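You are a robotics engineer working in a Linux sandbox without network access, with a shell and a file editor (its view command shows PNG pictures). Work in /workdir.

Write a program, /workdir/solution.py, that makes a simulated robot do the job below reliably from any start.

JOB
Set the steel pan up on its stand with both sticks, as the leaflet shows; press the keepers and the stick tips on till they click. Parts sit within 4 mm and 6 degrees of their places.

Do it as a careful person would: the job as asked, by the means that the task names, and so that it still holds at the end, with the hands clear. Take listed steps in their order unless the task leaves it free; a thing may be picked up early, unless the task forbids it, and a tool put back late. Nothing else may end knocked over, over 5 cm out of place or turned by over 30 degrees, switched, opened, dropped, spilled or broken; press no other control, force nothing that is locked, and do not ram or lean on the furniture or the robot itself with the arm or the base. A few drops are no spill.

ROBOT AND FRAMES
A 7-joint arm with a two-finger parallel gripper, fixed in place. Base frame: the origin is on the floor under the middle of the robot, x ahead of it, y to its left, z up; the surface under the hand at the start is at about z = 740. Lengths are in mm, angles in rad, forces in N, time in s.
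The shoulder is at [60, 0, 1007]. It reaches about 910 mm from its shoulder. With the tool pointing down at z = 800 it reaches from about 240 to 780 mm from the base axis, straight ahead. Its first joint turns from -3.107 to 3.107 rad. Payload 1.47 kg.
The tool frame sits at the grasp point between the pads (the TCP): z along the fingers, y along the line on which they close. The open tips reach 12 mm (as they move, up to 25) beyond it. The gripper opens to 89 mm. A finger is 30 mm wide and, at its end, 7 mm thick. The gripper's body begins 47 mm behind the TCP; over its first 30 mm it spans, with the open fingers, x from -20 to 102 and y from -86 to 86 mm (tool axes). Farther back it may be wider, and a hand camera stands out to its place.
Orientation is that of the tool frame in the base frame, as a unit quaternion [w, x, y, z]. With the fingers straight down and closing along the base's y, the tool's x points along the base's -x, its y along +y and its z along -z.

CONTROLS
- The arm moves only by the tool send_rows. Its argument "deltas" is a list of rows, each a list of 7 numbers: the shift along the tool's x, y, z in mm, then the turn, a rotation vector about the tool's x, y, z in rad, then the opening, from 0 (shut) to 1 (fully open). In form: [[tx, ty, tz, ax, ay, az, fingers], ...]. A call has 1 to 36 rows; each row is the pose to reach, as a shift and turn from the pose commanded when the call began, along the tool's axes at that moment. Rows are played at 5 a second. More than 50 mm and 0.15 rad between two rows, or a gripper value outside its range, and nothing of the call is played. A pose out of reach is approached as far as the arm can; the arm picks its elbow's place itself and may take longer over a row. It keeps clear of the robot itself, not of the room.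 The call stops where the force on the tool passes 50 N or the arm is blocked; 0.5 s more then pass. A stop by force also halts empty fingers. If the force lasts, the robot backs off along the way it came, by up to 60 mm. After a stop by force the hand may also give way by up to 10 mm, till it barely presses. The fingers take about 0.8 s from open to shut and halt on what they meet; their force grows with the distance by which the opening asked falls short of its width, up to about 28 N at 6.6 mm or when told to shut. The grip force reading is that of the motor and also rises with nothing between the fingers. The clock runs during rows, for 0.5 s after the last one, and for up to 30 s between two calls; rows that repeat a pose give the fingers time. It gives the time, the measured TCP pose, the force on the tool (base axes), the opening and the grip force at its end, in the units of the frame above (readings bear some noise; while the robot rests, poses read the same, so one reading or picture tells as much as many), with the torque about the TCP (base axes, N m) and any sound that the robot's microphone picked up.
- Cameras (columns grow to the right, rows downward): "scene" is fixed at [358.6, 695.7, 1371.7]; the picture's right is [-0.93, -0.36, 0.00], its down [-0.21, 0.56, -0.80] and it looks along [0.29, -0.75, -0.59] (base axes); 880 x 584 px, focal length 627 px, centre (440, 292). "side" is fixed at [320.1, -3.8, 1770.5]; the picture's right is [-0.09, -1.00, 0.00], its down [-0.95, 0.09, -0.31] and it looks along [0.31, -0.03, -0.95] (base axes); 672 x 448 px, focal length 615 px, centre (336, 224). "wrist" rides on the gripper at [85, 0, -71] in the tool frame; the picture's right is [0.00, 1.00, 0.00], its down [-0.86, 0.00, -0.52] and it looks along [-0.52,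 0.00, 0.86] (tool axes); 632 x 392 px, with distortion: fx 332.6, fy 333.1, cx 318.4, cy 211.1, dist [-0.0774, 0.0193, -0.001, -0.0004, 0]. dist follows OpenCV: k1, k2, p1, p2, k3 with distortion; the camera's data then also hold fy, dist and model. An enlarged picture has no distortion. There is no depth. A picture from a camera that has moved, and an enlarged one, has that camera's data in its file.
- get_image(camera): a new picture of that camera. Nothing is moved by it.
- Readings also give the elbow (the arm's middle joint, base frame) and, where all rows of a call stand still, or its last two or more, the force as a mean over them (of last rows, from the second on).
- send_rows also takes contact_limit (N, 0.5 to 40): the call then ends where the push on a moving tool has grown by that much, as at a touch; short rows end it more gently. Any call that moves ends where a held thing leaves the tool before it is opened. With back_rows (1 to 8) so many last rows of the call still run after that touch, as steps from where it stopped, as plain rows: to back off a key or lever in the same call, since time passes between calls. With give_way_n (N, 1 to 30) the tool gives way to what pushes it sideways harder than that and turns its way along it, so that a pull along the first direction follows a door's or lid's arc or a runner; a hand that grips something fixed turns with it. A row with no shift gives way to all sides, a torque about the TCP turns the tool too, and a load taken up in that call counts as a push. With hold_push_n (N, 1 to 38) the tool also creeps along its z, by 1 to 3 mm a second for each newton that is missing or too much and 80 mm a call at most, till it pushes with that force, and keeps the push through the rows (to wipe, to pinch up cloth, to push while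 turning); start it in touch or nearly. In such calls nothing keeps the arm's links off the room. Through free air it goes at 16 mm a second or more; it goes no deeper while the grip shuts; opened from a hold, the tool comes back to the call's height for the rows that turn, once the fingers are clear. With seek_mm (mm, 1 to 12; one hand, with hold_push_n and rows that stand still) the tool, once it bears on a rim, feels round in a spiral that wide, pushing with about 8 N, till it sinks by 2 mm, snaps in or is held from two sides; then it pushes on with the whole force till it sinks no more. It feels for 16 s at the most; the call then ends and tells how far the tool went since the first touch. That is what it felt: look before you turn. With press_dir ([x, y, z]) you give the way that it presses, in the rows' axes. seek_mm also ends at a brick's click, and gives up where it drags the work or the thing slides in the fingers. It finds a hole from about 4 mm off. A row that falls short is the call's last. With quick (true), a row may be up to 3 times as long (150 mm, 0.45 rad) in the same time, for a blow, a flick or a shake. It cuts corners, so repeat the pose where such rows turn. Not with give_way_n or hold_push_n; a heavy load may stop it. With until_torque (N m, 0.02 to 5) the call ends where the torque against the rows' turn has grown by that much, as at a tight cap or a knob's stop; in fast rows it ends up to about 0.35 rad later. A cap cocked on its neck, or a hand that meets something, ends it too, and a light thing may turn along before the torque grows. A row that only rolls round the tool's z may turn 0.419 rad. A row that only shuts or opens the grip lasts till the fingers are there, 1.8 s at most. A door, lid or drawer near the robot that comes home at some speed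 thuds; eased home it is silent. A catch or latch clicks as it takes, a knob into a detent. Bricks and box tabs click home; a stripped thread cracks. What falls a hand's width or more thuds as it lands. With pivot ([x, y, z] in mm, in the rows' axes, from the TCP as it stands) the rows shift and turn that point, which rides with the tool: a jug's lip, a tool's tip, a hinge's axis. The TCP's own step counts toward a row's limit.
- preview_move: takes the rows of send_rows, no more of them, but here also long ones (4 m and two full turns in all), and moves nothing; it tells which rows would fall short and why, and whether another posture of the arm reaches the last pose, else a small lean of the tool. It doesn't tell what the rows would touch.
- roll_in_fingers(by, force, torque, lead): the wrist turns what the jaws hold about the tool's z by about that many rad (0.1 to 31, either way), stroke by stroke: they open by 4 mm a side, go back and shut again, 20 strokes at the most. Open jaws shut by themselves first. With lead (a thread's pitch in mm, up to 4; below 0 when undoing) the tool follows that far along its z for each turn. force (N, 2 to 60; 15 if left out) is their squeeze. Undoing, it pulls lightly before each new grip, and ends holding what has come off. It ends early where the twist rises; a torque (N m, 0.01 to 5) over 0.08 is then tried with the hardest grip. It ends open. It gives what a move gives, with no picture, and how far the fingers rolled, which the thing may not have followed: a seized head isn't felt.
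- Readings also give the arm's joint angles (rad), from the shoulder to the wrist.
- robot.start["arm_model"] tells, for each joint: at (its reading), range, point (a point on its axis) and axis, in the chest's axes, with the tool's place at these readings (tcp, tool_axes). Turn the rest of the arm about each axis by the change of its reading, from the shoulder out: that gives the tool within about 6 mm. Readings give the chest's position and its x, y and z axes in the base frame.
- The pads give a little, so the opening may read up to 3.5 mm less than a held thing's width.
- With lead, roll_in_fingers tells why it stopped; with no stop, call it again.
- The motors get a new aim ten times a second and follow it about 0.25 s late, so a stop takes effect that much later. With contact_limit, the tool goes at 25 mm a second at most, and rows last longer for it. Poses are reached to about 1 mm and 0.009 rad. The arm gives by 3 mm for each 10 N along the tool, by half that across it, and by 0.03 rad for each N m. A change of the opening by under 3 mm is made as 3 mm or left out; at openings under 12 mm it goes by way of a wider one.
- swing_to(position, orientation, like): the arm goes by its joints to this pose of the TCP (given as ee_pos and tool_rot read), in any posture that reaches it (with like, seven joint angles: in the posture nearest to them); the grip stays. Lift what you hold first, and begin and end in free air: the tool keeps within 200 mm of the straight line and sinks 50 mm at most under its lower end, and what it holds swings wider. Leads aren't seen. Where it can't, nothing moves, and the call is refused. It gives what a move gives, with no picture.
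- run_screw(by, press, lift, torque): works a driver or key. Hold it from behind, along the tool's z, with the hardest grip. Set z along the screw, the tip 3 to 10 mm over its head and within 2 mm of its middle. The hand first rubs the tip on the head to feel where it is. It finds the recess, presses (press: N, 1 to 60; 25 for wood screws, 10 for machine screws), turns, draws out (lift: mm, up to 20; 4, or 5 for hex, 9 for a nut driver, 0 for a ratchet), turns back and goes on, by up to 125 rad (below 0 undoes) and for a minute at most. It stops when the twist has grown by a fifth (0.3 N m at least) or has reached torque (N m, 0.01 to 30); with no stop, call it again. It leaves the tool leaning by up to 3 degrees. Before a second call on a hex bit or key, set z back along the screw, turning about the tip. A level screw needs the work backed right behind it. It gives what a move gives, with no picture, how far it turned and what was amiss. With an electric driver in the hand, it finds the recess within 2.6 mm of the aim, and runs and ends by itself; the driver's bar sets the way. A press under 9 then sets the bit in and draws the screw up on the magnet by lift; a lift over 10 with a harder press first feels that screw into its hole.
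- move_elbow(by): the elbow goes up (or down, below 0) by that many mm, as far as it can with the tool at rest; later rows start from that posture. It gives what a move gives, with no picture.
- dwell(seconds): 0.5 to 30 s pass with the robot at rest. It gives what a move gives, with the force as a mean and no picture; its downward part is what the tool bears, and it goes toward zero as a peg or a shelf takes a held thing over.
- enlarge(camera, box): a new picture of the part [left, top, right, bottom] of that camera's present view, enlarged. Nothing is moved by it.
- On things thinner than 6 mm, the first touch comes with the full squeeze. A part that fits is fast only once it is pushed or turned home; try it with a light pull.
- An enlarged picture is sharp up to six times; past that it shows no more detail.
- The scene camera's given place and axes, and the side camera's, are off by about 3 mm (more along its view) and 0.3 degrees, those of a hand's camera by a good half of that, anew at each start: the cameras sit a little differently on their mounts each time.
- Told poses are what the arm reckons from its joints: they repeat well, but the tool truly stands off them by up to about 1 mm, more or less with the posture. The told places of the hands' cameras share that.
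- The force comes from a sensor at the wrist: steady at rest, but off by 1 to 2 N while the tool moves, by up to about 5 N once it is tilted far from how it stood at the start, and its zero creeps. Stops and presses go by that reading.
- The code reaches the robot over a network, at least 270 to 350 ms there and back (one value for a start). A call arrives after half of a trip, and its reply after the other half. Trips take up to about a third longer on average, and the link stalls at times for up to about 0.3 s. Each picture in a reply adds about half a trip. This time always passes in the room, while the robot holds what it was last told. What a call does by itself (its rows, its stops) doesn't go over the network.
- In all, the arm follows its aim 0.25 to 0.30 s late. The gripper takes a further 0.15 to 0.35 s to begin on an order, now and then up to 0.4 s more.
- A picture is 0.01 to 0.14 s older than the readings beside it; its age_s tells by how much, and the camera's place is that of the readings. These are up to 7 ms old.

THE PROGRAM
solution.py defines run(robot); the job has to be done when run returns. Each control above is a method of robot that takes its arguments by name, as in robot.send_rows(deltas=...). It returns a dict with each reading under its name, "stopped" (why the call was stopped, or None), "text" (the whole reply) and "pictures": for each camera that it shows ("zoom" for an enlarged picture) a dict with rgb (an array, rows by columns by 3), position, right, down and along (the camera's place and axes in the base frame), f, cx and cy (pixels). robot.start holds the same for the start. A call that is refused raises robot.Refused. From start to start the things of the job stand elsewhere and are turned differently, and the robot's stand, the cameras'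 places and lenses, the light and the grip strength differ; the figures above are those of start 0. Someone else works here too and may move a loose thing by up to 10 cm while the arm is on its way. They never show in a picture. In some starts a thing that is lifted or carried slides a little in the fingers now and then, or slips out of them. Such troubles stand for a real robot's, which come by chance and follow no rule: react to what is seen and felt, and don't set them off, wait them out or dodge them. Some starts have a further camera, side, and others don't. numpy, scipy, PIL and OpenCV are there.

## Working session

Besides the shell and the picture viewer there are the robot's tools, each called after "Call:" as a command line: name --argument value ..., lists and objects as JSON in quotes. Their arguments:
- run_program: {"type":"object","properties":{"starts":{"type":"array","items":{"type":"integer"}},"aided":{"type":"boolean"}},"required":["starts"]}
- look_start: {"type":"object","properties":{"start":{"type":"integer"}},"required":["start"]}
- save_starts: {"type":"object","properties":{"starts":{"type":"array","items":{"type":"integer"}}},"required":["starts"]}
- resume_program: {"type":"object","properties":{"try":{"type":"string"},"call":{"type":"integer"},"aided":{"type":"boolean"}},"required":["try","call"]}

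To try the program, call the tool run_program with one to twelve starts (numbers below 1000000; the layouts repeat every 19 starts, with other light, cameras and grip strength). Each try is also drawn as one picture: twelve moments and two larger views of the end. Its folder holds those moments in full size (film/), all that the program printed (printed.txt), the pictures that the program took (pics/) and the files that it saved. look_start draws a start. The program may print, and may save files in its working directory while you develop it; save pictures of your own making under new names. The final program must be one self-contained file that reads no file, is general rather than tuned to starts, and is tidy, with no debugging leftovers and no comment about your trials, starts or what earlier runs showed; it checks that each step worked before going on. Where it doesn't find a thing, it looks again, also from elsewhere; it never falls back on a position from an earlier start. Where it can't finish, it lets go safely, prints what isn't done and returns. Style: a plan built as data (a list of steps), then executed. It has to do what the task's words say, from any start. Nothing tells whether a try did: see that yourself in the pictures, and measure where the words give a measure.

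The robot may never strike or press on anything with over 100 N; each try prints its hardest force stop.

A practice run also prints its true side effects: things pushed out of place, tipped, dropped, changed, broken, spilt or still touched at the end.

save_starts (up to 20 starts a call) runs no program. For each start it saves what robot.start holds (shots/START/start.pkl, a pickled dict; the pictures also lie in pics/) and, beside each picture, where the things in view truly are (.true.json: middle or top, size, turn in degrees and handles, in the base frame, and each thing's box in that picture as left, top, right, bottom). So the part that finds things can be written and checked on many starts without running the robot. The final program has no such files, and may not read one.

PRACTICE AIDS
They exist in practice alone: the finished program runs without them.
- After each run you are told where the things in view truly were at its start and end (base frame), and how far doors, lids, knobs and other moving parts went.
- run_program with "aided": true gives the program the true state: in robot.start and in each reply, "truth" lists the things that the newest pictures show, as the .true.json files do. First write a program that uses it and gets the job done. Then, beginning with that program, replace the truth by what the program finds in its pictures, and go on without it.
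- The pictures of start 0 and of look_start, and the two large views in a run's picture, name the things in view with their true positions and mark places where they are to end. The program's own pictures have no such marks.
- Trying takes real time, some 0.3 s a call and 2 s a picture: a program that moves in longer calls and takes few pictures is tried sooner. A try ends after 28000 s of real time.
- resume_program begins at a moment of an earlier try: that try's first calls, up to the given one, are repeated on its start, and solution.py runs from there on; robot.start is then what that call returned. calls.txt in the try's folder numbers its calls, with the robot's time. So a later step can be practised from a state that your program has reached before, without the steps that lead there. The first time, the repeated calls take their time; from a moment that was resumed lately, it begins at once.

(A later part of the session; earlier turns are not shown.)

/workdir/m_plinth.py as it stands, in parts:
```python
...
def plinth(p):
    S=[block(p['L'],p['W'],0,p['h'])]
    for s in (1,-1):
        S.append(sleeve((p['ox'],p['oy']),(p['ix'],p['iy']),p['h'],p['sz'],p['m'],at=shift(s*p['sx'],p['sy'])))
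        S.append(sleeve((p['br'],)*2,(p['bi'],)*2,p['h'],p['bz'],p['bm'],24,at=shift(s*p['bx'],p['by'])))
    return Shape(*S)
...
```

Call:
run_program --starts '[1046,1047,1048,1049,1050,1051,1052,1053,1054,1055,1056,1057]'

```text
start 1046: the program ran to its end; ended at 554 s after 236 calls; force stops 0; side effects: none; picture: runs/064_start1046/film.png
truly, at the start (base frame, mm): steel pan plinth middle [577.0, -22.0, 766.0], turned -81.0 degrees; yellow fork post middle [710.0, 399.0, 835.0], turned -100.0 degrees; pan stick middle [689.0, 276.0, 819.0], turned -100.0 degrees; yellow fork post middle [700.0, 340.0, 835.0], turned -100.0 degrees; pan stick middle [679.0, 222.0, 819.0], turned -100.0 degrees; green brace middle [708.0, -10.0, 746.0], turned -92.0 degrees; steel pan middle [612.0, -389.0, 791.0], turned 11.0 degrees; black keeper middle [511.0, 409.0, 748.0], turned -86.0 degrees; orange stick tip middle [533.0, 281.0, 750.0], turned -91.0 degrees; black keeper middle [483.0, 229.0, 748.0], turned -53.0 degrees; orange stick tip middle [556.0, 228.0, 750.0], turned -119.0 degrees; post holder middle [695.0, 310.0, 758.0], turned -100.0 degrees
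truly, at the end (base frame, mm): steel pan plinth middle [577.0, -22.0, 766.0], turned -81.0 degrees; yellow fork post middle [560.0, 89.0, 843.0], turned -81.0 degrees; pan stick middle [516.0, 117.0, 827.0], turned -142.0 degrees; yellow fork post middle [595.0, -133.0, 843.0], turned -81.0 degrees; pan stick middle [564.0, -174.0, 827.0], turned -81.0 degrees; green brace middle [577.0, -22.0, 798.0], turned 99.0 degrees; steel pan middle [577.0, -21.0, 869.0], turned 99.0 degrees; black keeper middle [560.0, 89.0, 923.0], turned -81.0 degrees; orange stick tip middle [516.0, 118.0, 890.0], turned -165.0 degrees; black keeper middle [596.0, -133.0, 923.0], turned -80.0 degrees; orange stick tip middle [564.0, -174.0, 889.0], turned -127.0 degrees
left stick tip: the stick tip is not where it was
Done.

start 1047: the program ran to its end; ended at 488 s after 206 calls; force stops 0; side effects: none; picture: runs/064_start1047/film.png
truly, at the start (base frame, mm): steel pan plinth middle [569.0, -32.0, 766.0], turned -83.0 degrees; yellow fork post middle [733.0, 338.0, 835.0], turned -93.0 degrees; pan stick middle [727.0, 213.0, 819.0], turned -93.0 degrees; yellow fork post middle [730.0, 278.0, 835.0], turned -93.0 degrees; pan stick middle [724.0, 159.0, 819.0], turned -93.0 degrees; green brace middle [717.0, -22.0, 746.0], turned -85.0 degrees; steel pan middle [625.0, -338.0, 791.0], turned 13.0 degrees; black keeper middle [542.0, 314.0, 748.0], turned -57.0 degrees; orange stick tip middle [640.0, 251.0, 750.0], turned -69.0 degrees; black keeper middle [655.0, 350.0, 748.0], turned -75.0 degrees; orange stick tip middle [531.0, 189.0, 750.0], turned -76.0 degrees; post holder middle [729.0, 248.0, 758.0], turned -93.0 degrees
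truly, at the end (base frame, mm): steel pan plinth middle [569.0, -32.0, 766.0], turned -83.0 degrees; yellow fork post middle [555.0, 79.0, 843.0], turned -83.0 degrees; pan stick middle [513.0, 111.0, 827.0], turned -129.0 degrees; yellow fork post middle [581.0, -144.0, 843.0], turned -83.0 degrees; pan stick middle [548.0, -184.0, 827.0], turned -69.0 degrees; green brace middle [569.0, -32.0, 798.0], turned -83.0 degrees; steel pan middle [568.0, -33.0, 869.0], turned 97.0 degrees; black keeper middle [581.0, -144.0, 923.0], turned 97.0 degrees; orange stick tip middle [513.0, 111.0, 890.0], turned -138.0 degrees; black keeper middle [555.0, 79.0, 923.0], turned -83.0 degrees; orange stick tip middle [548.0, -184.0, 889.0], turned -70.0 degrees
Done.

start 1048: the program ran to its end; ended at 514 s after 219 calls; force stops 0; side effects: none; picture: runs/064_start1048/film.png
truly, at the start (base frame, mm): steel pan plinth middle [585.0, -26.0, 766.0], turned -98.0 degrees; yellow fork post middle [736.0, 380.0, 835.0], turned -97.0 degrees; pan stick middle [722.0, 256.0, 819.0], turned -97.0 degrees; yellow fork post middle [729.0, 320.0, 835.0], turned -97.0 degrees; pan stick middle [715.0, 201.0, 819.0], turned -97.0 degrees; green brace middle [745.0, -66.0, 746.0], turned -77.0 degrees; steel pan middle [653.0, -356.0, 791.0], turned -29.0 degrees; black keeper middle [632.0, 374.0, 748.0], turned -103.0 degrees; orange stick tip middle [590.0, 255.0, 750.0], turned -94.0 degrees; black keeper middle [538.0, 301.0, 748.0], turned -101.0 degrees; orange stick tip middle [519.0, 214.0, 750.0], turned -70.0 degrees
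truly, at the end (base frame, mm): steel pan plinth middle [585.0, -26.0, 766.0], turned -98.0 degrees; yellow fork post middle [601.0, 84.0, 843.0], turned -98.0 degrees; pan stick middle [568.0, 125.0, 827.0], turned -159.0 degrees; yellow fork post middle [570.0, -137.0, 843.0], turned -98.0 degrees; pan stick middle [527.0, -167.0, 827.0], turned -99.0 degrees; green brace middle [585.0, -27.0, 798.0], turned 82.0 degrees; steel pan middle [585.0, -26.0, 869.0], turned 82.0 degrees; black keeper middle [601.0, 84.0, 923.0], turned -98.0 degrees; orange stick tip middle [568.0, 126.0, 889.0], turned -160.0 degrees; black keeper middle [570.0, -137.0, 923.0], turned 83.0 degrees; orange stick tip middle [527.0, -167.0, 890.0], turned -95.0 degrees
Done.

start 1049: the program ran to its end; ended at 483 s after 201 calls; force stops 0; side effects: none; picture: runs/064_start1049/film.png
truly, at the start (base frame, mm): steel pan plinth middle [581.0, -33.0, 766.0], turned -100.0 degrees; yellow fork post middle [776.0, 337.0, 835.0], turned -103.0 degrees; pan stick middle [746.0, 215.0, 819.0], turned -103.0 degrees; yellow fork post middle [762.0, 278.0, 835.0], turned -103.0 degrees; pan stick middle [734.0, 162.0, 819.0], turned -103.0 degrees; green brace middle [725.0, -39.0, 746.0], turned -98.0 degrees; steel pan middle [558.0, -340.0, 791.0], turned -9.0 degrees; black keeper middle [642.0, 362.0, 748.0], turned -93.0 degrees; orange stick tip middle [543.0, 192.0, 750.0], turned -75.0 degrees; black keeper middle [549.0, 258.0, 748.0], turned -103.0 degrees; orange stick tip middle [633.0, 177.0, 750.0], turned -91.0 degrees; post holder middle [755.0, 249.0, 758.0], turned -103.0 degrees
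truly, at the end (base frame, mm): steel pan plinth middle [581.0, -33.0, 766.0], turned -100.0 degrees; yellow fork post middle [601.0, 78.0, 843.0], turned -100.0 degrees; pan stick middle [569.0, 120.0, 827.0], turned -160.0 degrees; yellow fork post middle [561.0, -143.0, 843.0], turned -100.0 degrees; pan stick middle [517.0, -172.0, 827.0], turned -102.0 degrees; green brace middle [582.0, -33.0, 798.0], turned -100.0 degrees; steel pan middle [581.0, -33.0, 869.0], turned 80.0 degrees; black keeper middle [601.0, 78.0, 923.0], turned -100.0 degrees; orange stick tip middle [569.0, 120.0, 890.0], turned -100.0 degrees; black keeper middle [561.0, -143.0, 923.0], turned 80.0 degrees; orange stick tip middle [517.0, -172.0, 890.0], turned -87.0 degrees
Done.

start 1050: the program ran to its end; ended at 537 s after 223 calls; force stops 0; side effects: none; picture: runs/064_start1050/film.png
truly, at the start (base frame, mm): steel pan plinth middle [608.0, -30.0, 766.0], turned -84.0 degrees; yellow fork post middle [711.0, 364.0, 835.0], turned -88.0 degrees; pan stick middle [716.0, 239.0, 819.0], turned -88.0 degrees; yellow fork post middle [714.0, 304.0, 835.0], turned -88.0 degrees; pan stick middle [719.0, 184.0, 819.0], turned -88.0 degrees; green brace middle [731.0, -17.0, 746.0], turned -89.0 degrees; steel pan middle [640.0, -335.0, 791.0], turned 4.0 degrees; black keeper middle [535.0, 395.0, 748.0], turned -107.0 degrees; orange stick tip middle [523.0, 176.0, 750.0], turned -116.0 degrees; black keeper middle [499.0, 329.0, 748.0], turned -75.0 degrees; orange stick tip middle [499.0, 109.0, 750.0], turned -108.0 degrees
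truly, at the end (base frame, mm): steel pan plinth middle [608.0, -30.0, 766.0], turned -84.0 degrees; yellow fork post middle [597.0, 82.0, 843.0], turned -84.0 degrees; pan stick middle [555.0, 114.0, 827.0], turned -130.0 degrees; yellow fork post middle [620.0, -141.0, 843.0], turned -84.0 degrees; pan stick middle [585.0, -181.0, 827.0], turned -67.0 degrees; green brace middle [609.0, -30.0, 798.0], turned -84.0 degrees; steel pan middle [608.0, -30.0, 869.0], turned 96.0 degrees; black keeper middle [597.0, 82.0, 923.0], turned -84.0 degrees; orange stick tip middle [585.0, -181.0, 889.0], turned -46.0 degrees; black keeper middle [620.0, -141.0, 923.0], turned 96.0 degrees; orange stick tip middle [555.0, 114.0, 890.0], turned 63.0 degrees
pan: the fingers closed to 0.0 mm on the pan
Done.

start 1051: the program ran to its end; ended at 538 s after 227 calls; force stops 0; side effects: none; picture: runs/064_start1051/film.png
truly, at the start (base frame, mm): steel pan plinth middle [605.0, -30.0, 766.0], turned -77.0 degrees; yellow fork post middle [712.0, 414.0, 835.0], turned -93.0 degrees; pan stick middle [706.0, 290.0, 819.0], turned -93.0 degrees; yellow fork post middle [709.0, 354.0, 835.0], turned -93.0 degrees; pan stick middle [703.0, 235.0, 819.0], turned -93.0 degrees; green brace middle [776.0, -30.0, 746.0], turned -86.0 degrees; steel pan middle [611.0, -366.0, 791.0], turned 25.0 degrees; black keeper middle [563.0, 416.0, 748.0], turned -109.0 degrees; orange stick tip middle [591.0, 282.0, 750.0], turned -112.0 degrees; black keeper middle [609.0, 337.0, 748.0], turned -63.0 degrees; orange stick tip middle [516.0, 182.0, 750.0], turned -126.0 degrees
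truly, at the end (base frame, mm): steel pan plinth middle [605.0, -30.0, 766.0], turned -77.0 degrees; yellow fork post middle [579.0, 79.0, 843.0], turned -77.0 degrees; pan stick middle [534.0, 105.0, 827.0], turned -138.0 degrees; yellow fork post middle [630.0, -139.0, 843.0], turned -76.0 degrees; pan stick middle [600.0, -183.0, 827.0], turned -78.0 degrees; green brace middle [605.0, -30.0, 798.0], turned -77.0 degrees; steel pan middle [604.0, -29.0, 869.0], turned 103.0 degrees; black keeper middle [579.0, 79.0, 923.0], turned 103.0 degrees; orange stick tip middle [534.0, 105.0, 890.0], turned -175.0 degrees; black keeper middle [630.0, -139.0, 923.0], turned 104.0 degrees; orange stick tip middle [600.0, -183.0, 890.0], turned -143.0 degrees
pan: the pan is not where it was
Done.

start 1052: the program ran to its end; ended at 516 s after 206 calls; force stops 0; side effects: none; picture: runs/064_start1052/film.png
truly, at the start (base frame, mm): steel pan plinth middle [621.0, -26.0, 766.0], turned -97.0 degrees; yellow fork post middle [750.0, 392.0, 835.0], turned -111.0 degrees; pan stick middle [705.0, 276.0, 819.0], turned -111.0 degrees; yellow fork post middle [729.0, 336.0, 835.0], turned -111.0 degrees; pan stick middle [686.0, 224.0, 819.0], turned -111.0 degrees; green brace middle [753.0, -35.0, 746.0], turned -91.0 degrees; steel pan middle [593.0, -374.0, 791.0], turned -17.0 degrees; black keeper middle [484.0, 390.0, 748.0], turned -55.0 degrees; orange stick tip middle [576.0, 282.0, 750.0], turned -100.0 degrees; black keeper middle [485.0, 212.0, 748.0], turned -80.0 degrees; orange stick tip middle [506.0, 93.0, 750.0], turned -111.0 degrees
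truly, at the end (base frame, mm): steel pan plinth middle [621.0, -26.0, 766.0], turned -97.0 degrees; yellow fork post middle [634.0, 85.0, 843.0], turned -97.0 degrees; pan stick middle [600.0, 125.0, 827.0], turned -171.0 degrees; yellow fork post middle [608.0, -138.0, 843.0], turned -96.0 degrees; pan stick middle [566.0, -169.0, 827.0], turned -111.0 degrees; green brace middle [621.0, -27.0, 798.0], turned 83.0 degrees; steel pan middle [621.0, -27.0, 869.0], turned 84.0 degrees; black keeper middle [634.0, 85.0, 923.0], turned -97.0 degrees; orange stick tip middle [566.0, -169.0, 889.0], turned -105.0 degrees; black keeper middle [608.0, -138.0, 923.0], turned 84.0 degrees; orange stick tip middle [600.0, 126.0, 890.0], turned 64.0 degrees
Done.

start 1053: the program ran to its end; ended at 526 s after 222 calls; force stops 0; side effects: none; picture: runs/064_start1053/film.png
truly, at the start (base frame, mm): steel pan plinth middle [590.0, -17.0, 766.0], turned -91.0 degrees; yellow fork post middle [737.0, 394.0, 835.0], turned -102.0 degrees; pan stick middle [711.0, 272.0, 819.0], turned -102.0 degrees; yellow fork post middle [725.0, 336.0, 835.0], turned -102.0 degrees; pan stick middle [699.0, 218.0, 819.0], turned -102.0 degrees; green brace middle [739.0, -21.0, 746.0], turned -103.0 degrees; steel pan middle [603.0, -299.0, 791.0], turned 4.0 degrees; black keeper middle [544.0, 276.0, 748.0], turned -59.0 degrees; orange stick tip middle [686.0, 157.0, 750.0], turned -71.0 degrees; black keeper middle [609.0, 339.0, 748.0], turned -65.0 degrees; orange stick tip middle [514.0, 187.0, 750.0], turned -115.0 degrees
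truly, at the end (base frame, mm): steel pan plinth middle [590.0, -17.0, 766.0], turned -91.0 degrees; yellow fork post middle [592.0, 96.0, 843.0], turned -91.0 degrees; pan stick middle [554.0, 132.0, 827.0], turned -151.0 degrees; yellow fork post middle [589.0, -128.0, 843.0], turned -91.0 degrees; pan stick middle [550.0, -164.0, 827.0], turned -91.0 degrees; green brace middle [591.0, -16.0, 798.0], turned 89.0 degrees; steel pan middle [590.0, -16.0, 869.0], turned 89.0 degrees; black keeper middle [589.0, -128.0, 923.0], turned -91.0 degrees; orange stick tip middle [550.0, -164.0, 890.0], turned -73.0 degrees; black keeper middle [592.0, 96.0, 923.0], turned -91.0 degrees; orange stick tip middle [554.0, 132.0, 889.0], turned 94.0 degrees
Done.

start 1054: the program ran to its end; ended at 571 s after 234 calls; force stops 0; side effects: none; picture: runs/064_start1054/film.png
truly, at the start (base frame, mm): steel pan plinth middle [581.0, -59.0, 766.0], turned -71.0 degrees; yellow fork post middle [684.0, 370.0, 835.0], turned -84.0 degrees; pan stick middle [698.0, 246.0, 819.0], turned -84.0 degrees; yellow fork post middle [691.0, 310.0, 835.0], turned -84.0 degrees; pan stick middle [705.0, 191.0, 819.0], turned -84.0 degrees; green brace middle [769.0, -20.0, 746.0], turned -98.0 degrees; steel pan middle [578.0, -379.0, 791.0], turned 7.0 degrees; black keeper middle [528.0, 276.0, 748.0], turned -62.0 degrees; orange stick tip middle [586.0, 269.0, 750.0], turned -109.0 degrees; black keeper middle [472.0, 307.0, 748.0], turned -87.0 degrees; orange stick tip middle [521.0, 210.0, 750.0], turned -68.0 degrees
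truly, at the end (base frame, mm): steel pan plinth middle [581.0, -59.0, 766.0], turned -71.0 degrees; yellow fork post middle [545.0, 47.0, 843.0], turned -71.0 degrees; pan stick middle [497.0, 69.0, 827.0], turned -114.0 degrees; yellow fork post middle [617.0, -165.0, 843.0], turned -71.0 degrees; pan stick middle [593.0, -211.0, 827.0], turned -55.0 degrees; green brace middle [581.0, -59.0, 798.0], turned 109.0 degrees; steel pan middle [581.0, -58.0, 869.0], turned 109.0 degrees; black keeper middle [545.0, 47.0, 923.0], turned -71.0 degrees; orange stick tip middle [497.0, 69.0, 889.0], turned 179.0 degrees; black keeper middle [617.0, -165.0, 923.0], turned 109.0 degrees; orange stick tip middle [593.0, -211.0, 890.0], turned 176.0 degrees
left keeper: the keeper is not where it was
Done.

start 1055: the program ran to its end; ended at 501 s after 208 calls; force stops 0; side effects: none; picture: runs/064_start1055/film.png
truly, at the start (base frame, mm): steel pan plinth middle [635.0, -33.0, 766.0], turned -88.0 degrees; yellow fork post middle [695.0, 377.0, 835.0], turned -81.0 degrees; pan stick middle [715.0, 253.0, 819.0], turned -81.0 degrees; yellow fork post middle [705.0, 317.0, 835.0], turned -81.0 degrees; pan stick middle [724.0, 199.0, 819.0], turned -81.0 degrees; green brace middle [777.0, -3.0, 746.0], turned -93.0 degrees; steel pan middle [631.0, -338.0, 791.0], turned 6.0 degrees; black keeper middle [486.0, 286.0, 748.0], turned -77.0 degrees; orange stick tip middle [538.0, 239.0, 750.0], turned -87.0 degrees; black keeper middle [617.0, 317.0, 748.0], turned -109.0 degrees; orange stick tip middle [487.0, 74.0, 750.0], turned -63.0 degrees
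truly, at the end (base frame, mm): steel pan plinth middle [635.0, -33.0, 766.0], turned -88.0 degrees; yellow fork post middle [630.0, 79.0, 843.0], turned -88.0 degrees; pan stick middle [591.0, 113.0, 827.0], turned -133.0 degrees; yellow fork post middle [640.0, -145.0, 843.0], turned -87.0 degrees; pan stick middle [604.0, -182.0, 827.0], turned -58.0 degrees; green brace middle [636.0, -33.0, 798.0], turned 92.0 degrees; steel pan middle [635.0, -33.0, 869.0], turned 93.0 degrees; black keeper middle [630.0, 79.0, 923.0], turned -88.0 degrees; orange stick tip middle [591.0, 113.0, 889.0], turned -174.0 degrees; black keeper middle [640.0, -145.0, 923.0], turned 93.0 degrees; orange stick tip middle [604.0, -182.0, 890.0], turned -77.0 degrees
Done.

start 1056: the program ran to its end; ended at 546 s after 235 calls; force stops 0; side effects: none; picture: runs/064_start1056/film.png
truly, at the start (base frame, mm): steel pan plinth middle [594.0, -37.0, 766.0], turned -85.0 degrees; yellow fork post middle [729.0, 348.0, 835.0], turned -89.0 degrees; pan stick middle [732.0, 223.0, 819.0], turned -89.0 degrees; yellow fork post middle [730.0, 288.0, 835.0], turned -89.0 degrees; pan stick middle [734.0, 168.0, 819.0], turned -89.0 degrees; green brace middle [731.0, -56.0, 746.0], turned -97.0 degrees; steel pan middle [617.0, -357.0, 791.0], turned -11.0 degrees; black keeper middle [543.0, 277.0, 748.0], turned -95.0 degrees; orange stick tip middle [599.0, 287.0, 750.0], turned -56.0 degrees; black keeper middle [649.0, 344.0, 748.0], turned -48.0 degrees; orange stick tip middle [592.0, 225.0, 750.0], turned -60.0 degrees
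truly, at the end (base frame, mm): steel pan plinth middle [594.0, -37.0, 766.0], turned -85.0 degrees; yellow fork post middle [585.0, 75.0, 843.0], turned -85.0 degrees; pan stick middle [543.0, 107.0, 827.0], turned -130.0 degrees; yellow fork post middle [604.0, -149.0, 843.0], turned -85.0 degrees; pan stick middle [569.0, -187.0, 827.0], turned -71.0 degrees; green brace middle [594.0, -37.0, 798.0], turned 95.0 degrees; steel pan middle [594.0, -37.0, 869.0], turned 95.0 degrees; black keeper middle [585.0, 75.0, 923.0], turned -85.0 degrees; orange stick tip middle [543.0, 107.0, 889.0], turned -141.0 degrees; black keeper middle [604.0, -149.0, 923.0], turned -85.0 degrees; orange stick tip middle [569.0, -187.0, 889.0], turned -76.0 degrees
brace: the brace has left the fingers
Done.

start 1057: the program ran to its end; ended at 540 s after 231 calls; force stops 0; side effects: none; picture: runs/064_start1057/film.png
truly, at the start (base frame, mm): steel pan plinth middle [584.0, -65.0, 766.0], turned -89.0 degrees; yellow fork post middle [691.0, 318.0, 835.0], turned -87.0 degrees; pan stick middle [698.0, 193.0, 819.0], turned -87.0 degrees; yellow fork post middle [694.0, 258.0, 835.0], turned -87.0 degrees; pan stick middle [701.0, 138.0, 819.0], turned -87.0 degrees; green brace middle [715.0, -40.0, 746.0], turned -89.0 degrees; steel pan middle [562.0, -388.0, 791.0], turned 17.0 degrees; black keeper middle [482.0, 243.0, 748.0], turned -125.0 degrees; orange stick tip middle [593.0, 261.0, 750.0], turned -83.0 degrees; black keeper middle [540.0, 184.0, 748.0], turned -84.0 degrees; orange stick tip middle [609.0, 205.0, 750.0], turned -58.0 degrees; post holder middle [696.0, 228.0, 758.0], turned -87.0 degrees
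truly, at the end (base frame, mm): steel pan plinth middle [584.0, -65.0, 766.0], turned -89.0 degrees; yellow fork post middle [584.0, 47.0, 843.0], turned -90.0 degrees; pan stick middle [545.0, 82.0, 827.0], turned -135.0 degrees; yellow fork post middle [585.0, -177.0, 843.0], turned -89.0 degrees; pan stick middle [548.0, -213.0, 827.0], turned -74.0 degrees; green brace middle [585.0, -65.0, 798.0], turned -89.0 degrees; steel pan middle [584.0, -65.0, 869.0], turned 90.0 degrees; black keeper middle [585.0, -177.0, 923.0], turned 91.0 degrees; orange stick tip middle [545.0, 82.0, 889.0], turned -158.0 degrees; black keeper middle [584.0, 47.0, 923.0], turned -90.0 degrees; orange stick tip middle [548.0, -213.0, 889.0], turned -43.0 degrees
pan: the pan is not where it was
Done.
```

```bash
cd /workdir; cmp solution.py runs/064_start1057/solution.py && echo same file; python3 - <<'PY'
import numpy as np
# start: plinth(x,y,turn), posts, sticks, brace, pan, keepers, tips  (x,y,z[,turn]) as reported at the end
D={
1046:((577,-22,-81),[(560,89,843,-81),(595,-133,843,-81)],[(516,117,827),(564,-174,827)],[(577,-22,798,99)],[(577,-21,869,99)],[(560,89,923,-81),(596,-133,923,-80)],[(516,118,890),(564,-174,889)]),
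1047:((569,-32,-83),[(555,79,843,-83),(581,-144,843,-83)],[(513,111,827),(548,-184,827)],[(569,-32,798,-83)],[(568,-33,869,97)],[(581,-144,923,97),(555,79,923,-83)],[(513,111,890),(548,-184,889)]),
1048:((585,-26,-98),[(601,84,843,-98),(570,-137,843,-98)],[(568,125,827),(527,-167,827)],[(585,-27,798,82)],[(585,-26,869,82)],[(601,84,923,-98),(570,-137,923,83)],[(568,126,889),(527,-167,890)]),
1049:((581,-33,-100),[(601,78,843,-100),(561,-143,843,-100)],[(569,120,827),(517,-172,827)],[(582,-33,798,-100)],[(581,-33,869,80)],[(601,78,923,-100),(561,-143,923,80)],[(569,120,890),(517,-172,890)]),
1050:((608,-30,-84),[(597,82,843,-84),(620,-141,843,-84)],[(555,114,827),(585,-181,827)],[(609,-30,798,-84)],[(608,-30,869,96)],[(597,82,923,-84),(620,-141,923,96)],[(585,-181,889),(555,114,890)]),
1051:((605,-30,-77),[(579,79,843,-77),(630,-139,843,-76)],[(534,105,827),(600,-183,827)],[(605,-30,798,-77)],[(604,-29,869,103)],[(579,79,923,103),(630,-139,923,104)],[(534,105,890),(600,-183,890)]),
1052:((621,-26,-97),[(634,85,843,-97),(608,-138,843,-96)],[(600,125,827),(566,-169,827)],[(621,-27,798,83)],[(621,-27,869,84)],[(634,85,923,-97),(608,-138,923,84)],[(566,-169,889),(600,126,890)]),
1053:((590,-17,-91),[(592,96,843,-91),(589,-128,843,-91)],[(554,132,827),(550,-164,827)],[(591,-16,798,89)],[(590,-16,869,89)],[(589,-128,923,-91),(592,96,923,-91)],[(550,-164,890),(554,132,889)]),
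1054:((581,-59,-71),[(545,47,843,-71),(617,-165,843,-71)],[(497,69,827),(593,-211,827)],[(581,-59,798,109)],[(581,-58,869,109)],[(545,47,923,-71),(617,-165,923,109)],[(497,69,889),(593,-211,890)]),
1055:((635,-33,-88),[(630,79,843,-88),(640,-145,843,-87)],[(591,113,827),(604,-182,827)],[(636,-33,798,92)],[(635,-33,869,93)],[(630,79,923,-88),(640,-145,923,93)],[(591,113,889),(604,-182,890)]),
1056:((594,-37,-85),[(585,75,843,-85),(604,-149,843,-85)],[(543,107,827),(569,-187,827)],[(594,-37,798,95)],[(594,-37,869,95)],[(585,75,923,-85),(604,-149,923,-85)],[(543,107,889),(569,-187,889)]),
1057:((584,-65,-89),[(584,47,843,-90),(585,-177,843,-89)],[(545,82,827),(548,-213,827)],[(585,-65,798,-89)],[(584,-65,869,90)],[(585,-177,923,91),(584,47,923,-90)],[(545,82,889),(548,-213,889)])}
N=[(112,0,843),(148,-38,827),(0,0,798),(0,0,869),(112,0,923),(148,-38,889.5)]
for s,(p,*G) in D.items():
    a=np.radians(p[2]); R=np.array([[np.cos(a),np.sin(a)],[-np.sin(a),np.cos(a)]]); e=[];t=[]
    for n,g in zip(N,G):
        for q in g:
            l=R@(np.array(q[:2])-p[:2]); e.append(np.linalg.norm([abs(l[0])-n[0],l[1]-n[1],q[2]-n[2]]))
            if len(q)>3: t.append(abs((q[3]-p[2]+90)%180-90))
    print(s,'worst %.1f mm, %d deg'%(max(e),max(t)))
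PY
python3 - <<'PY'
import ast,re
s=open('/workdir/solution.py').read(); t=ast.parse(s)
names={n.name for n in ast.walk(t) if isinstance(n,(ast.FunctionDef,ast.ClassDef))}|{x.id for n in t.body if isinstance(n,ast.Assign) for g in n.targets for x in ast.walk(g) if isinstance(x,ast.Name)}
print('unused:',[n for n in names if len(re.findall(r'\b%s\b'%n,s))<2])
PY
grep -n -i -E "trial|earlier run|start [0-9]|debug|truth" solution.py
```

```text
same file
1046 worst 1.5 mm, 1 deg
1047 worst 1.8 mm, 0 deg
1048 worst 1.0 mm, 1 deg
1049 worst 1.0 mm, 0 deg
1050 worst 1.0 mm, 0 deg
1051 worst 1.4 mm, 1 deg
1052 worst 1.5 mm, 1 deg
1053 worst 1.4 mm, 0 deg
1054 worst 1.0 mm, 0 deg
1055 worst 1.9 mm, 1 deg
1056 worst 0.9 mm, 0 deg
1057 worst 2.0 mm, 1 deg
unused: ['run']
```

View /workdir/runs/064_start1056/film.png

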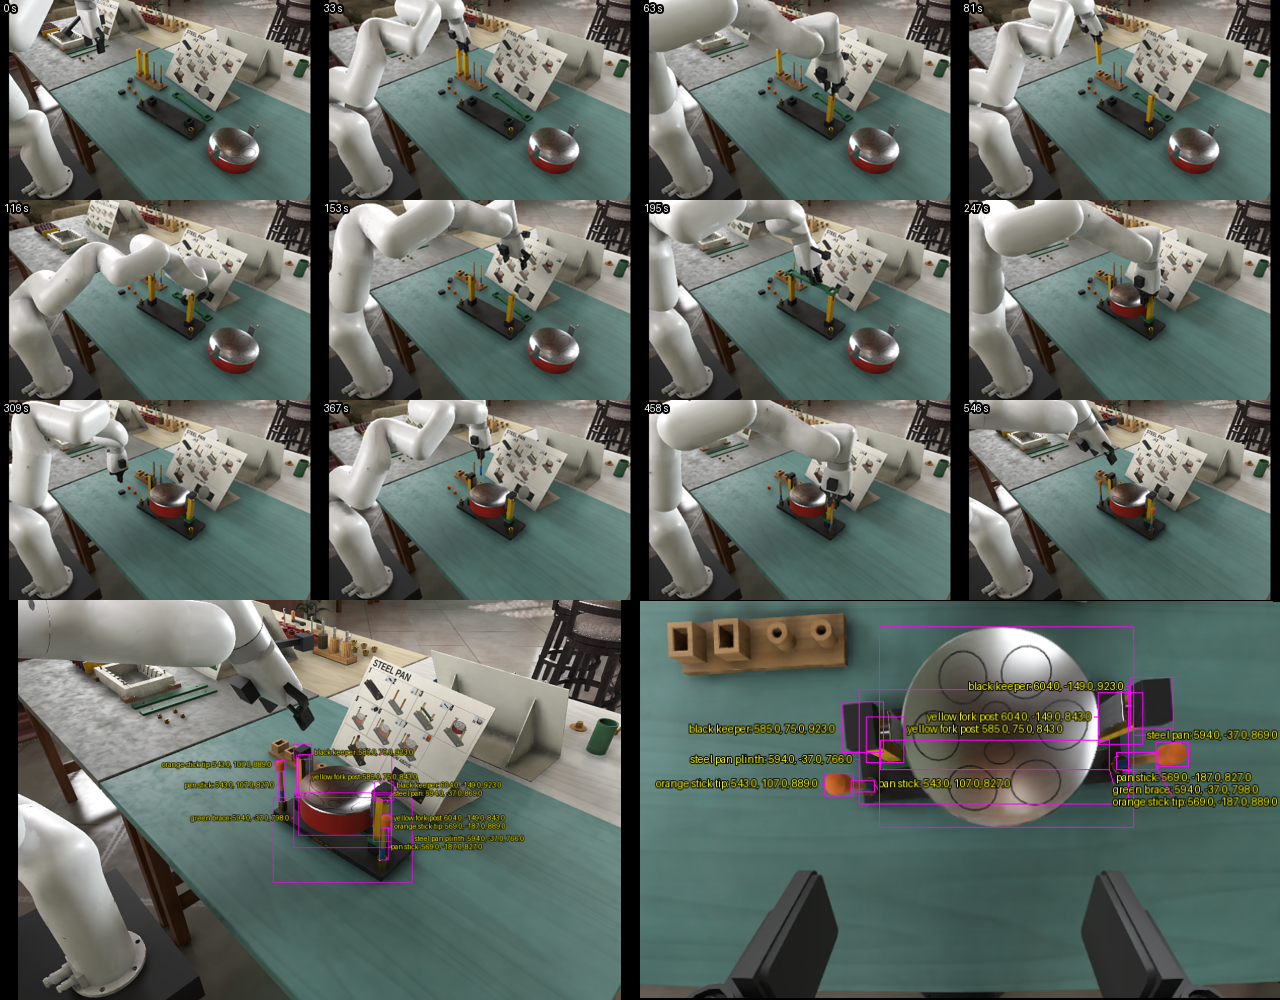

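View /workdir/runs/064_start1050/film.png

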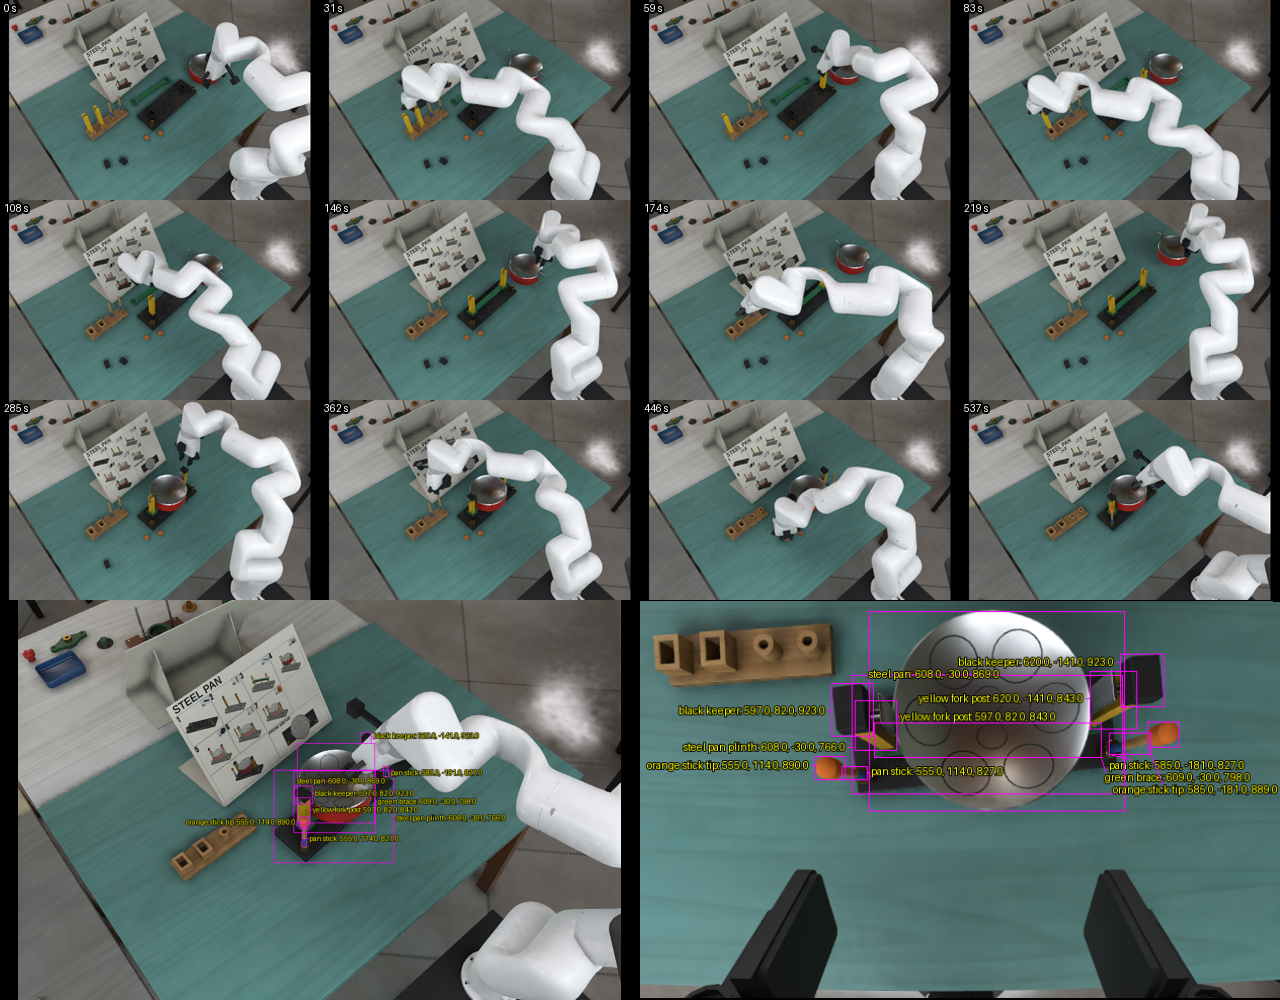

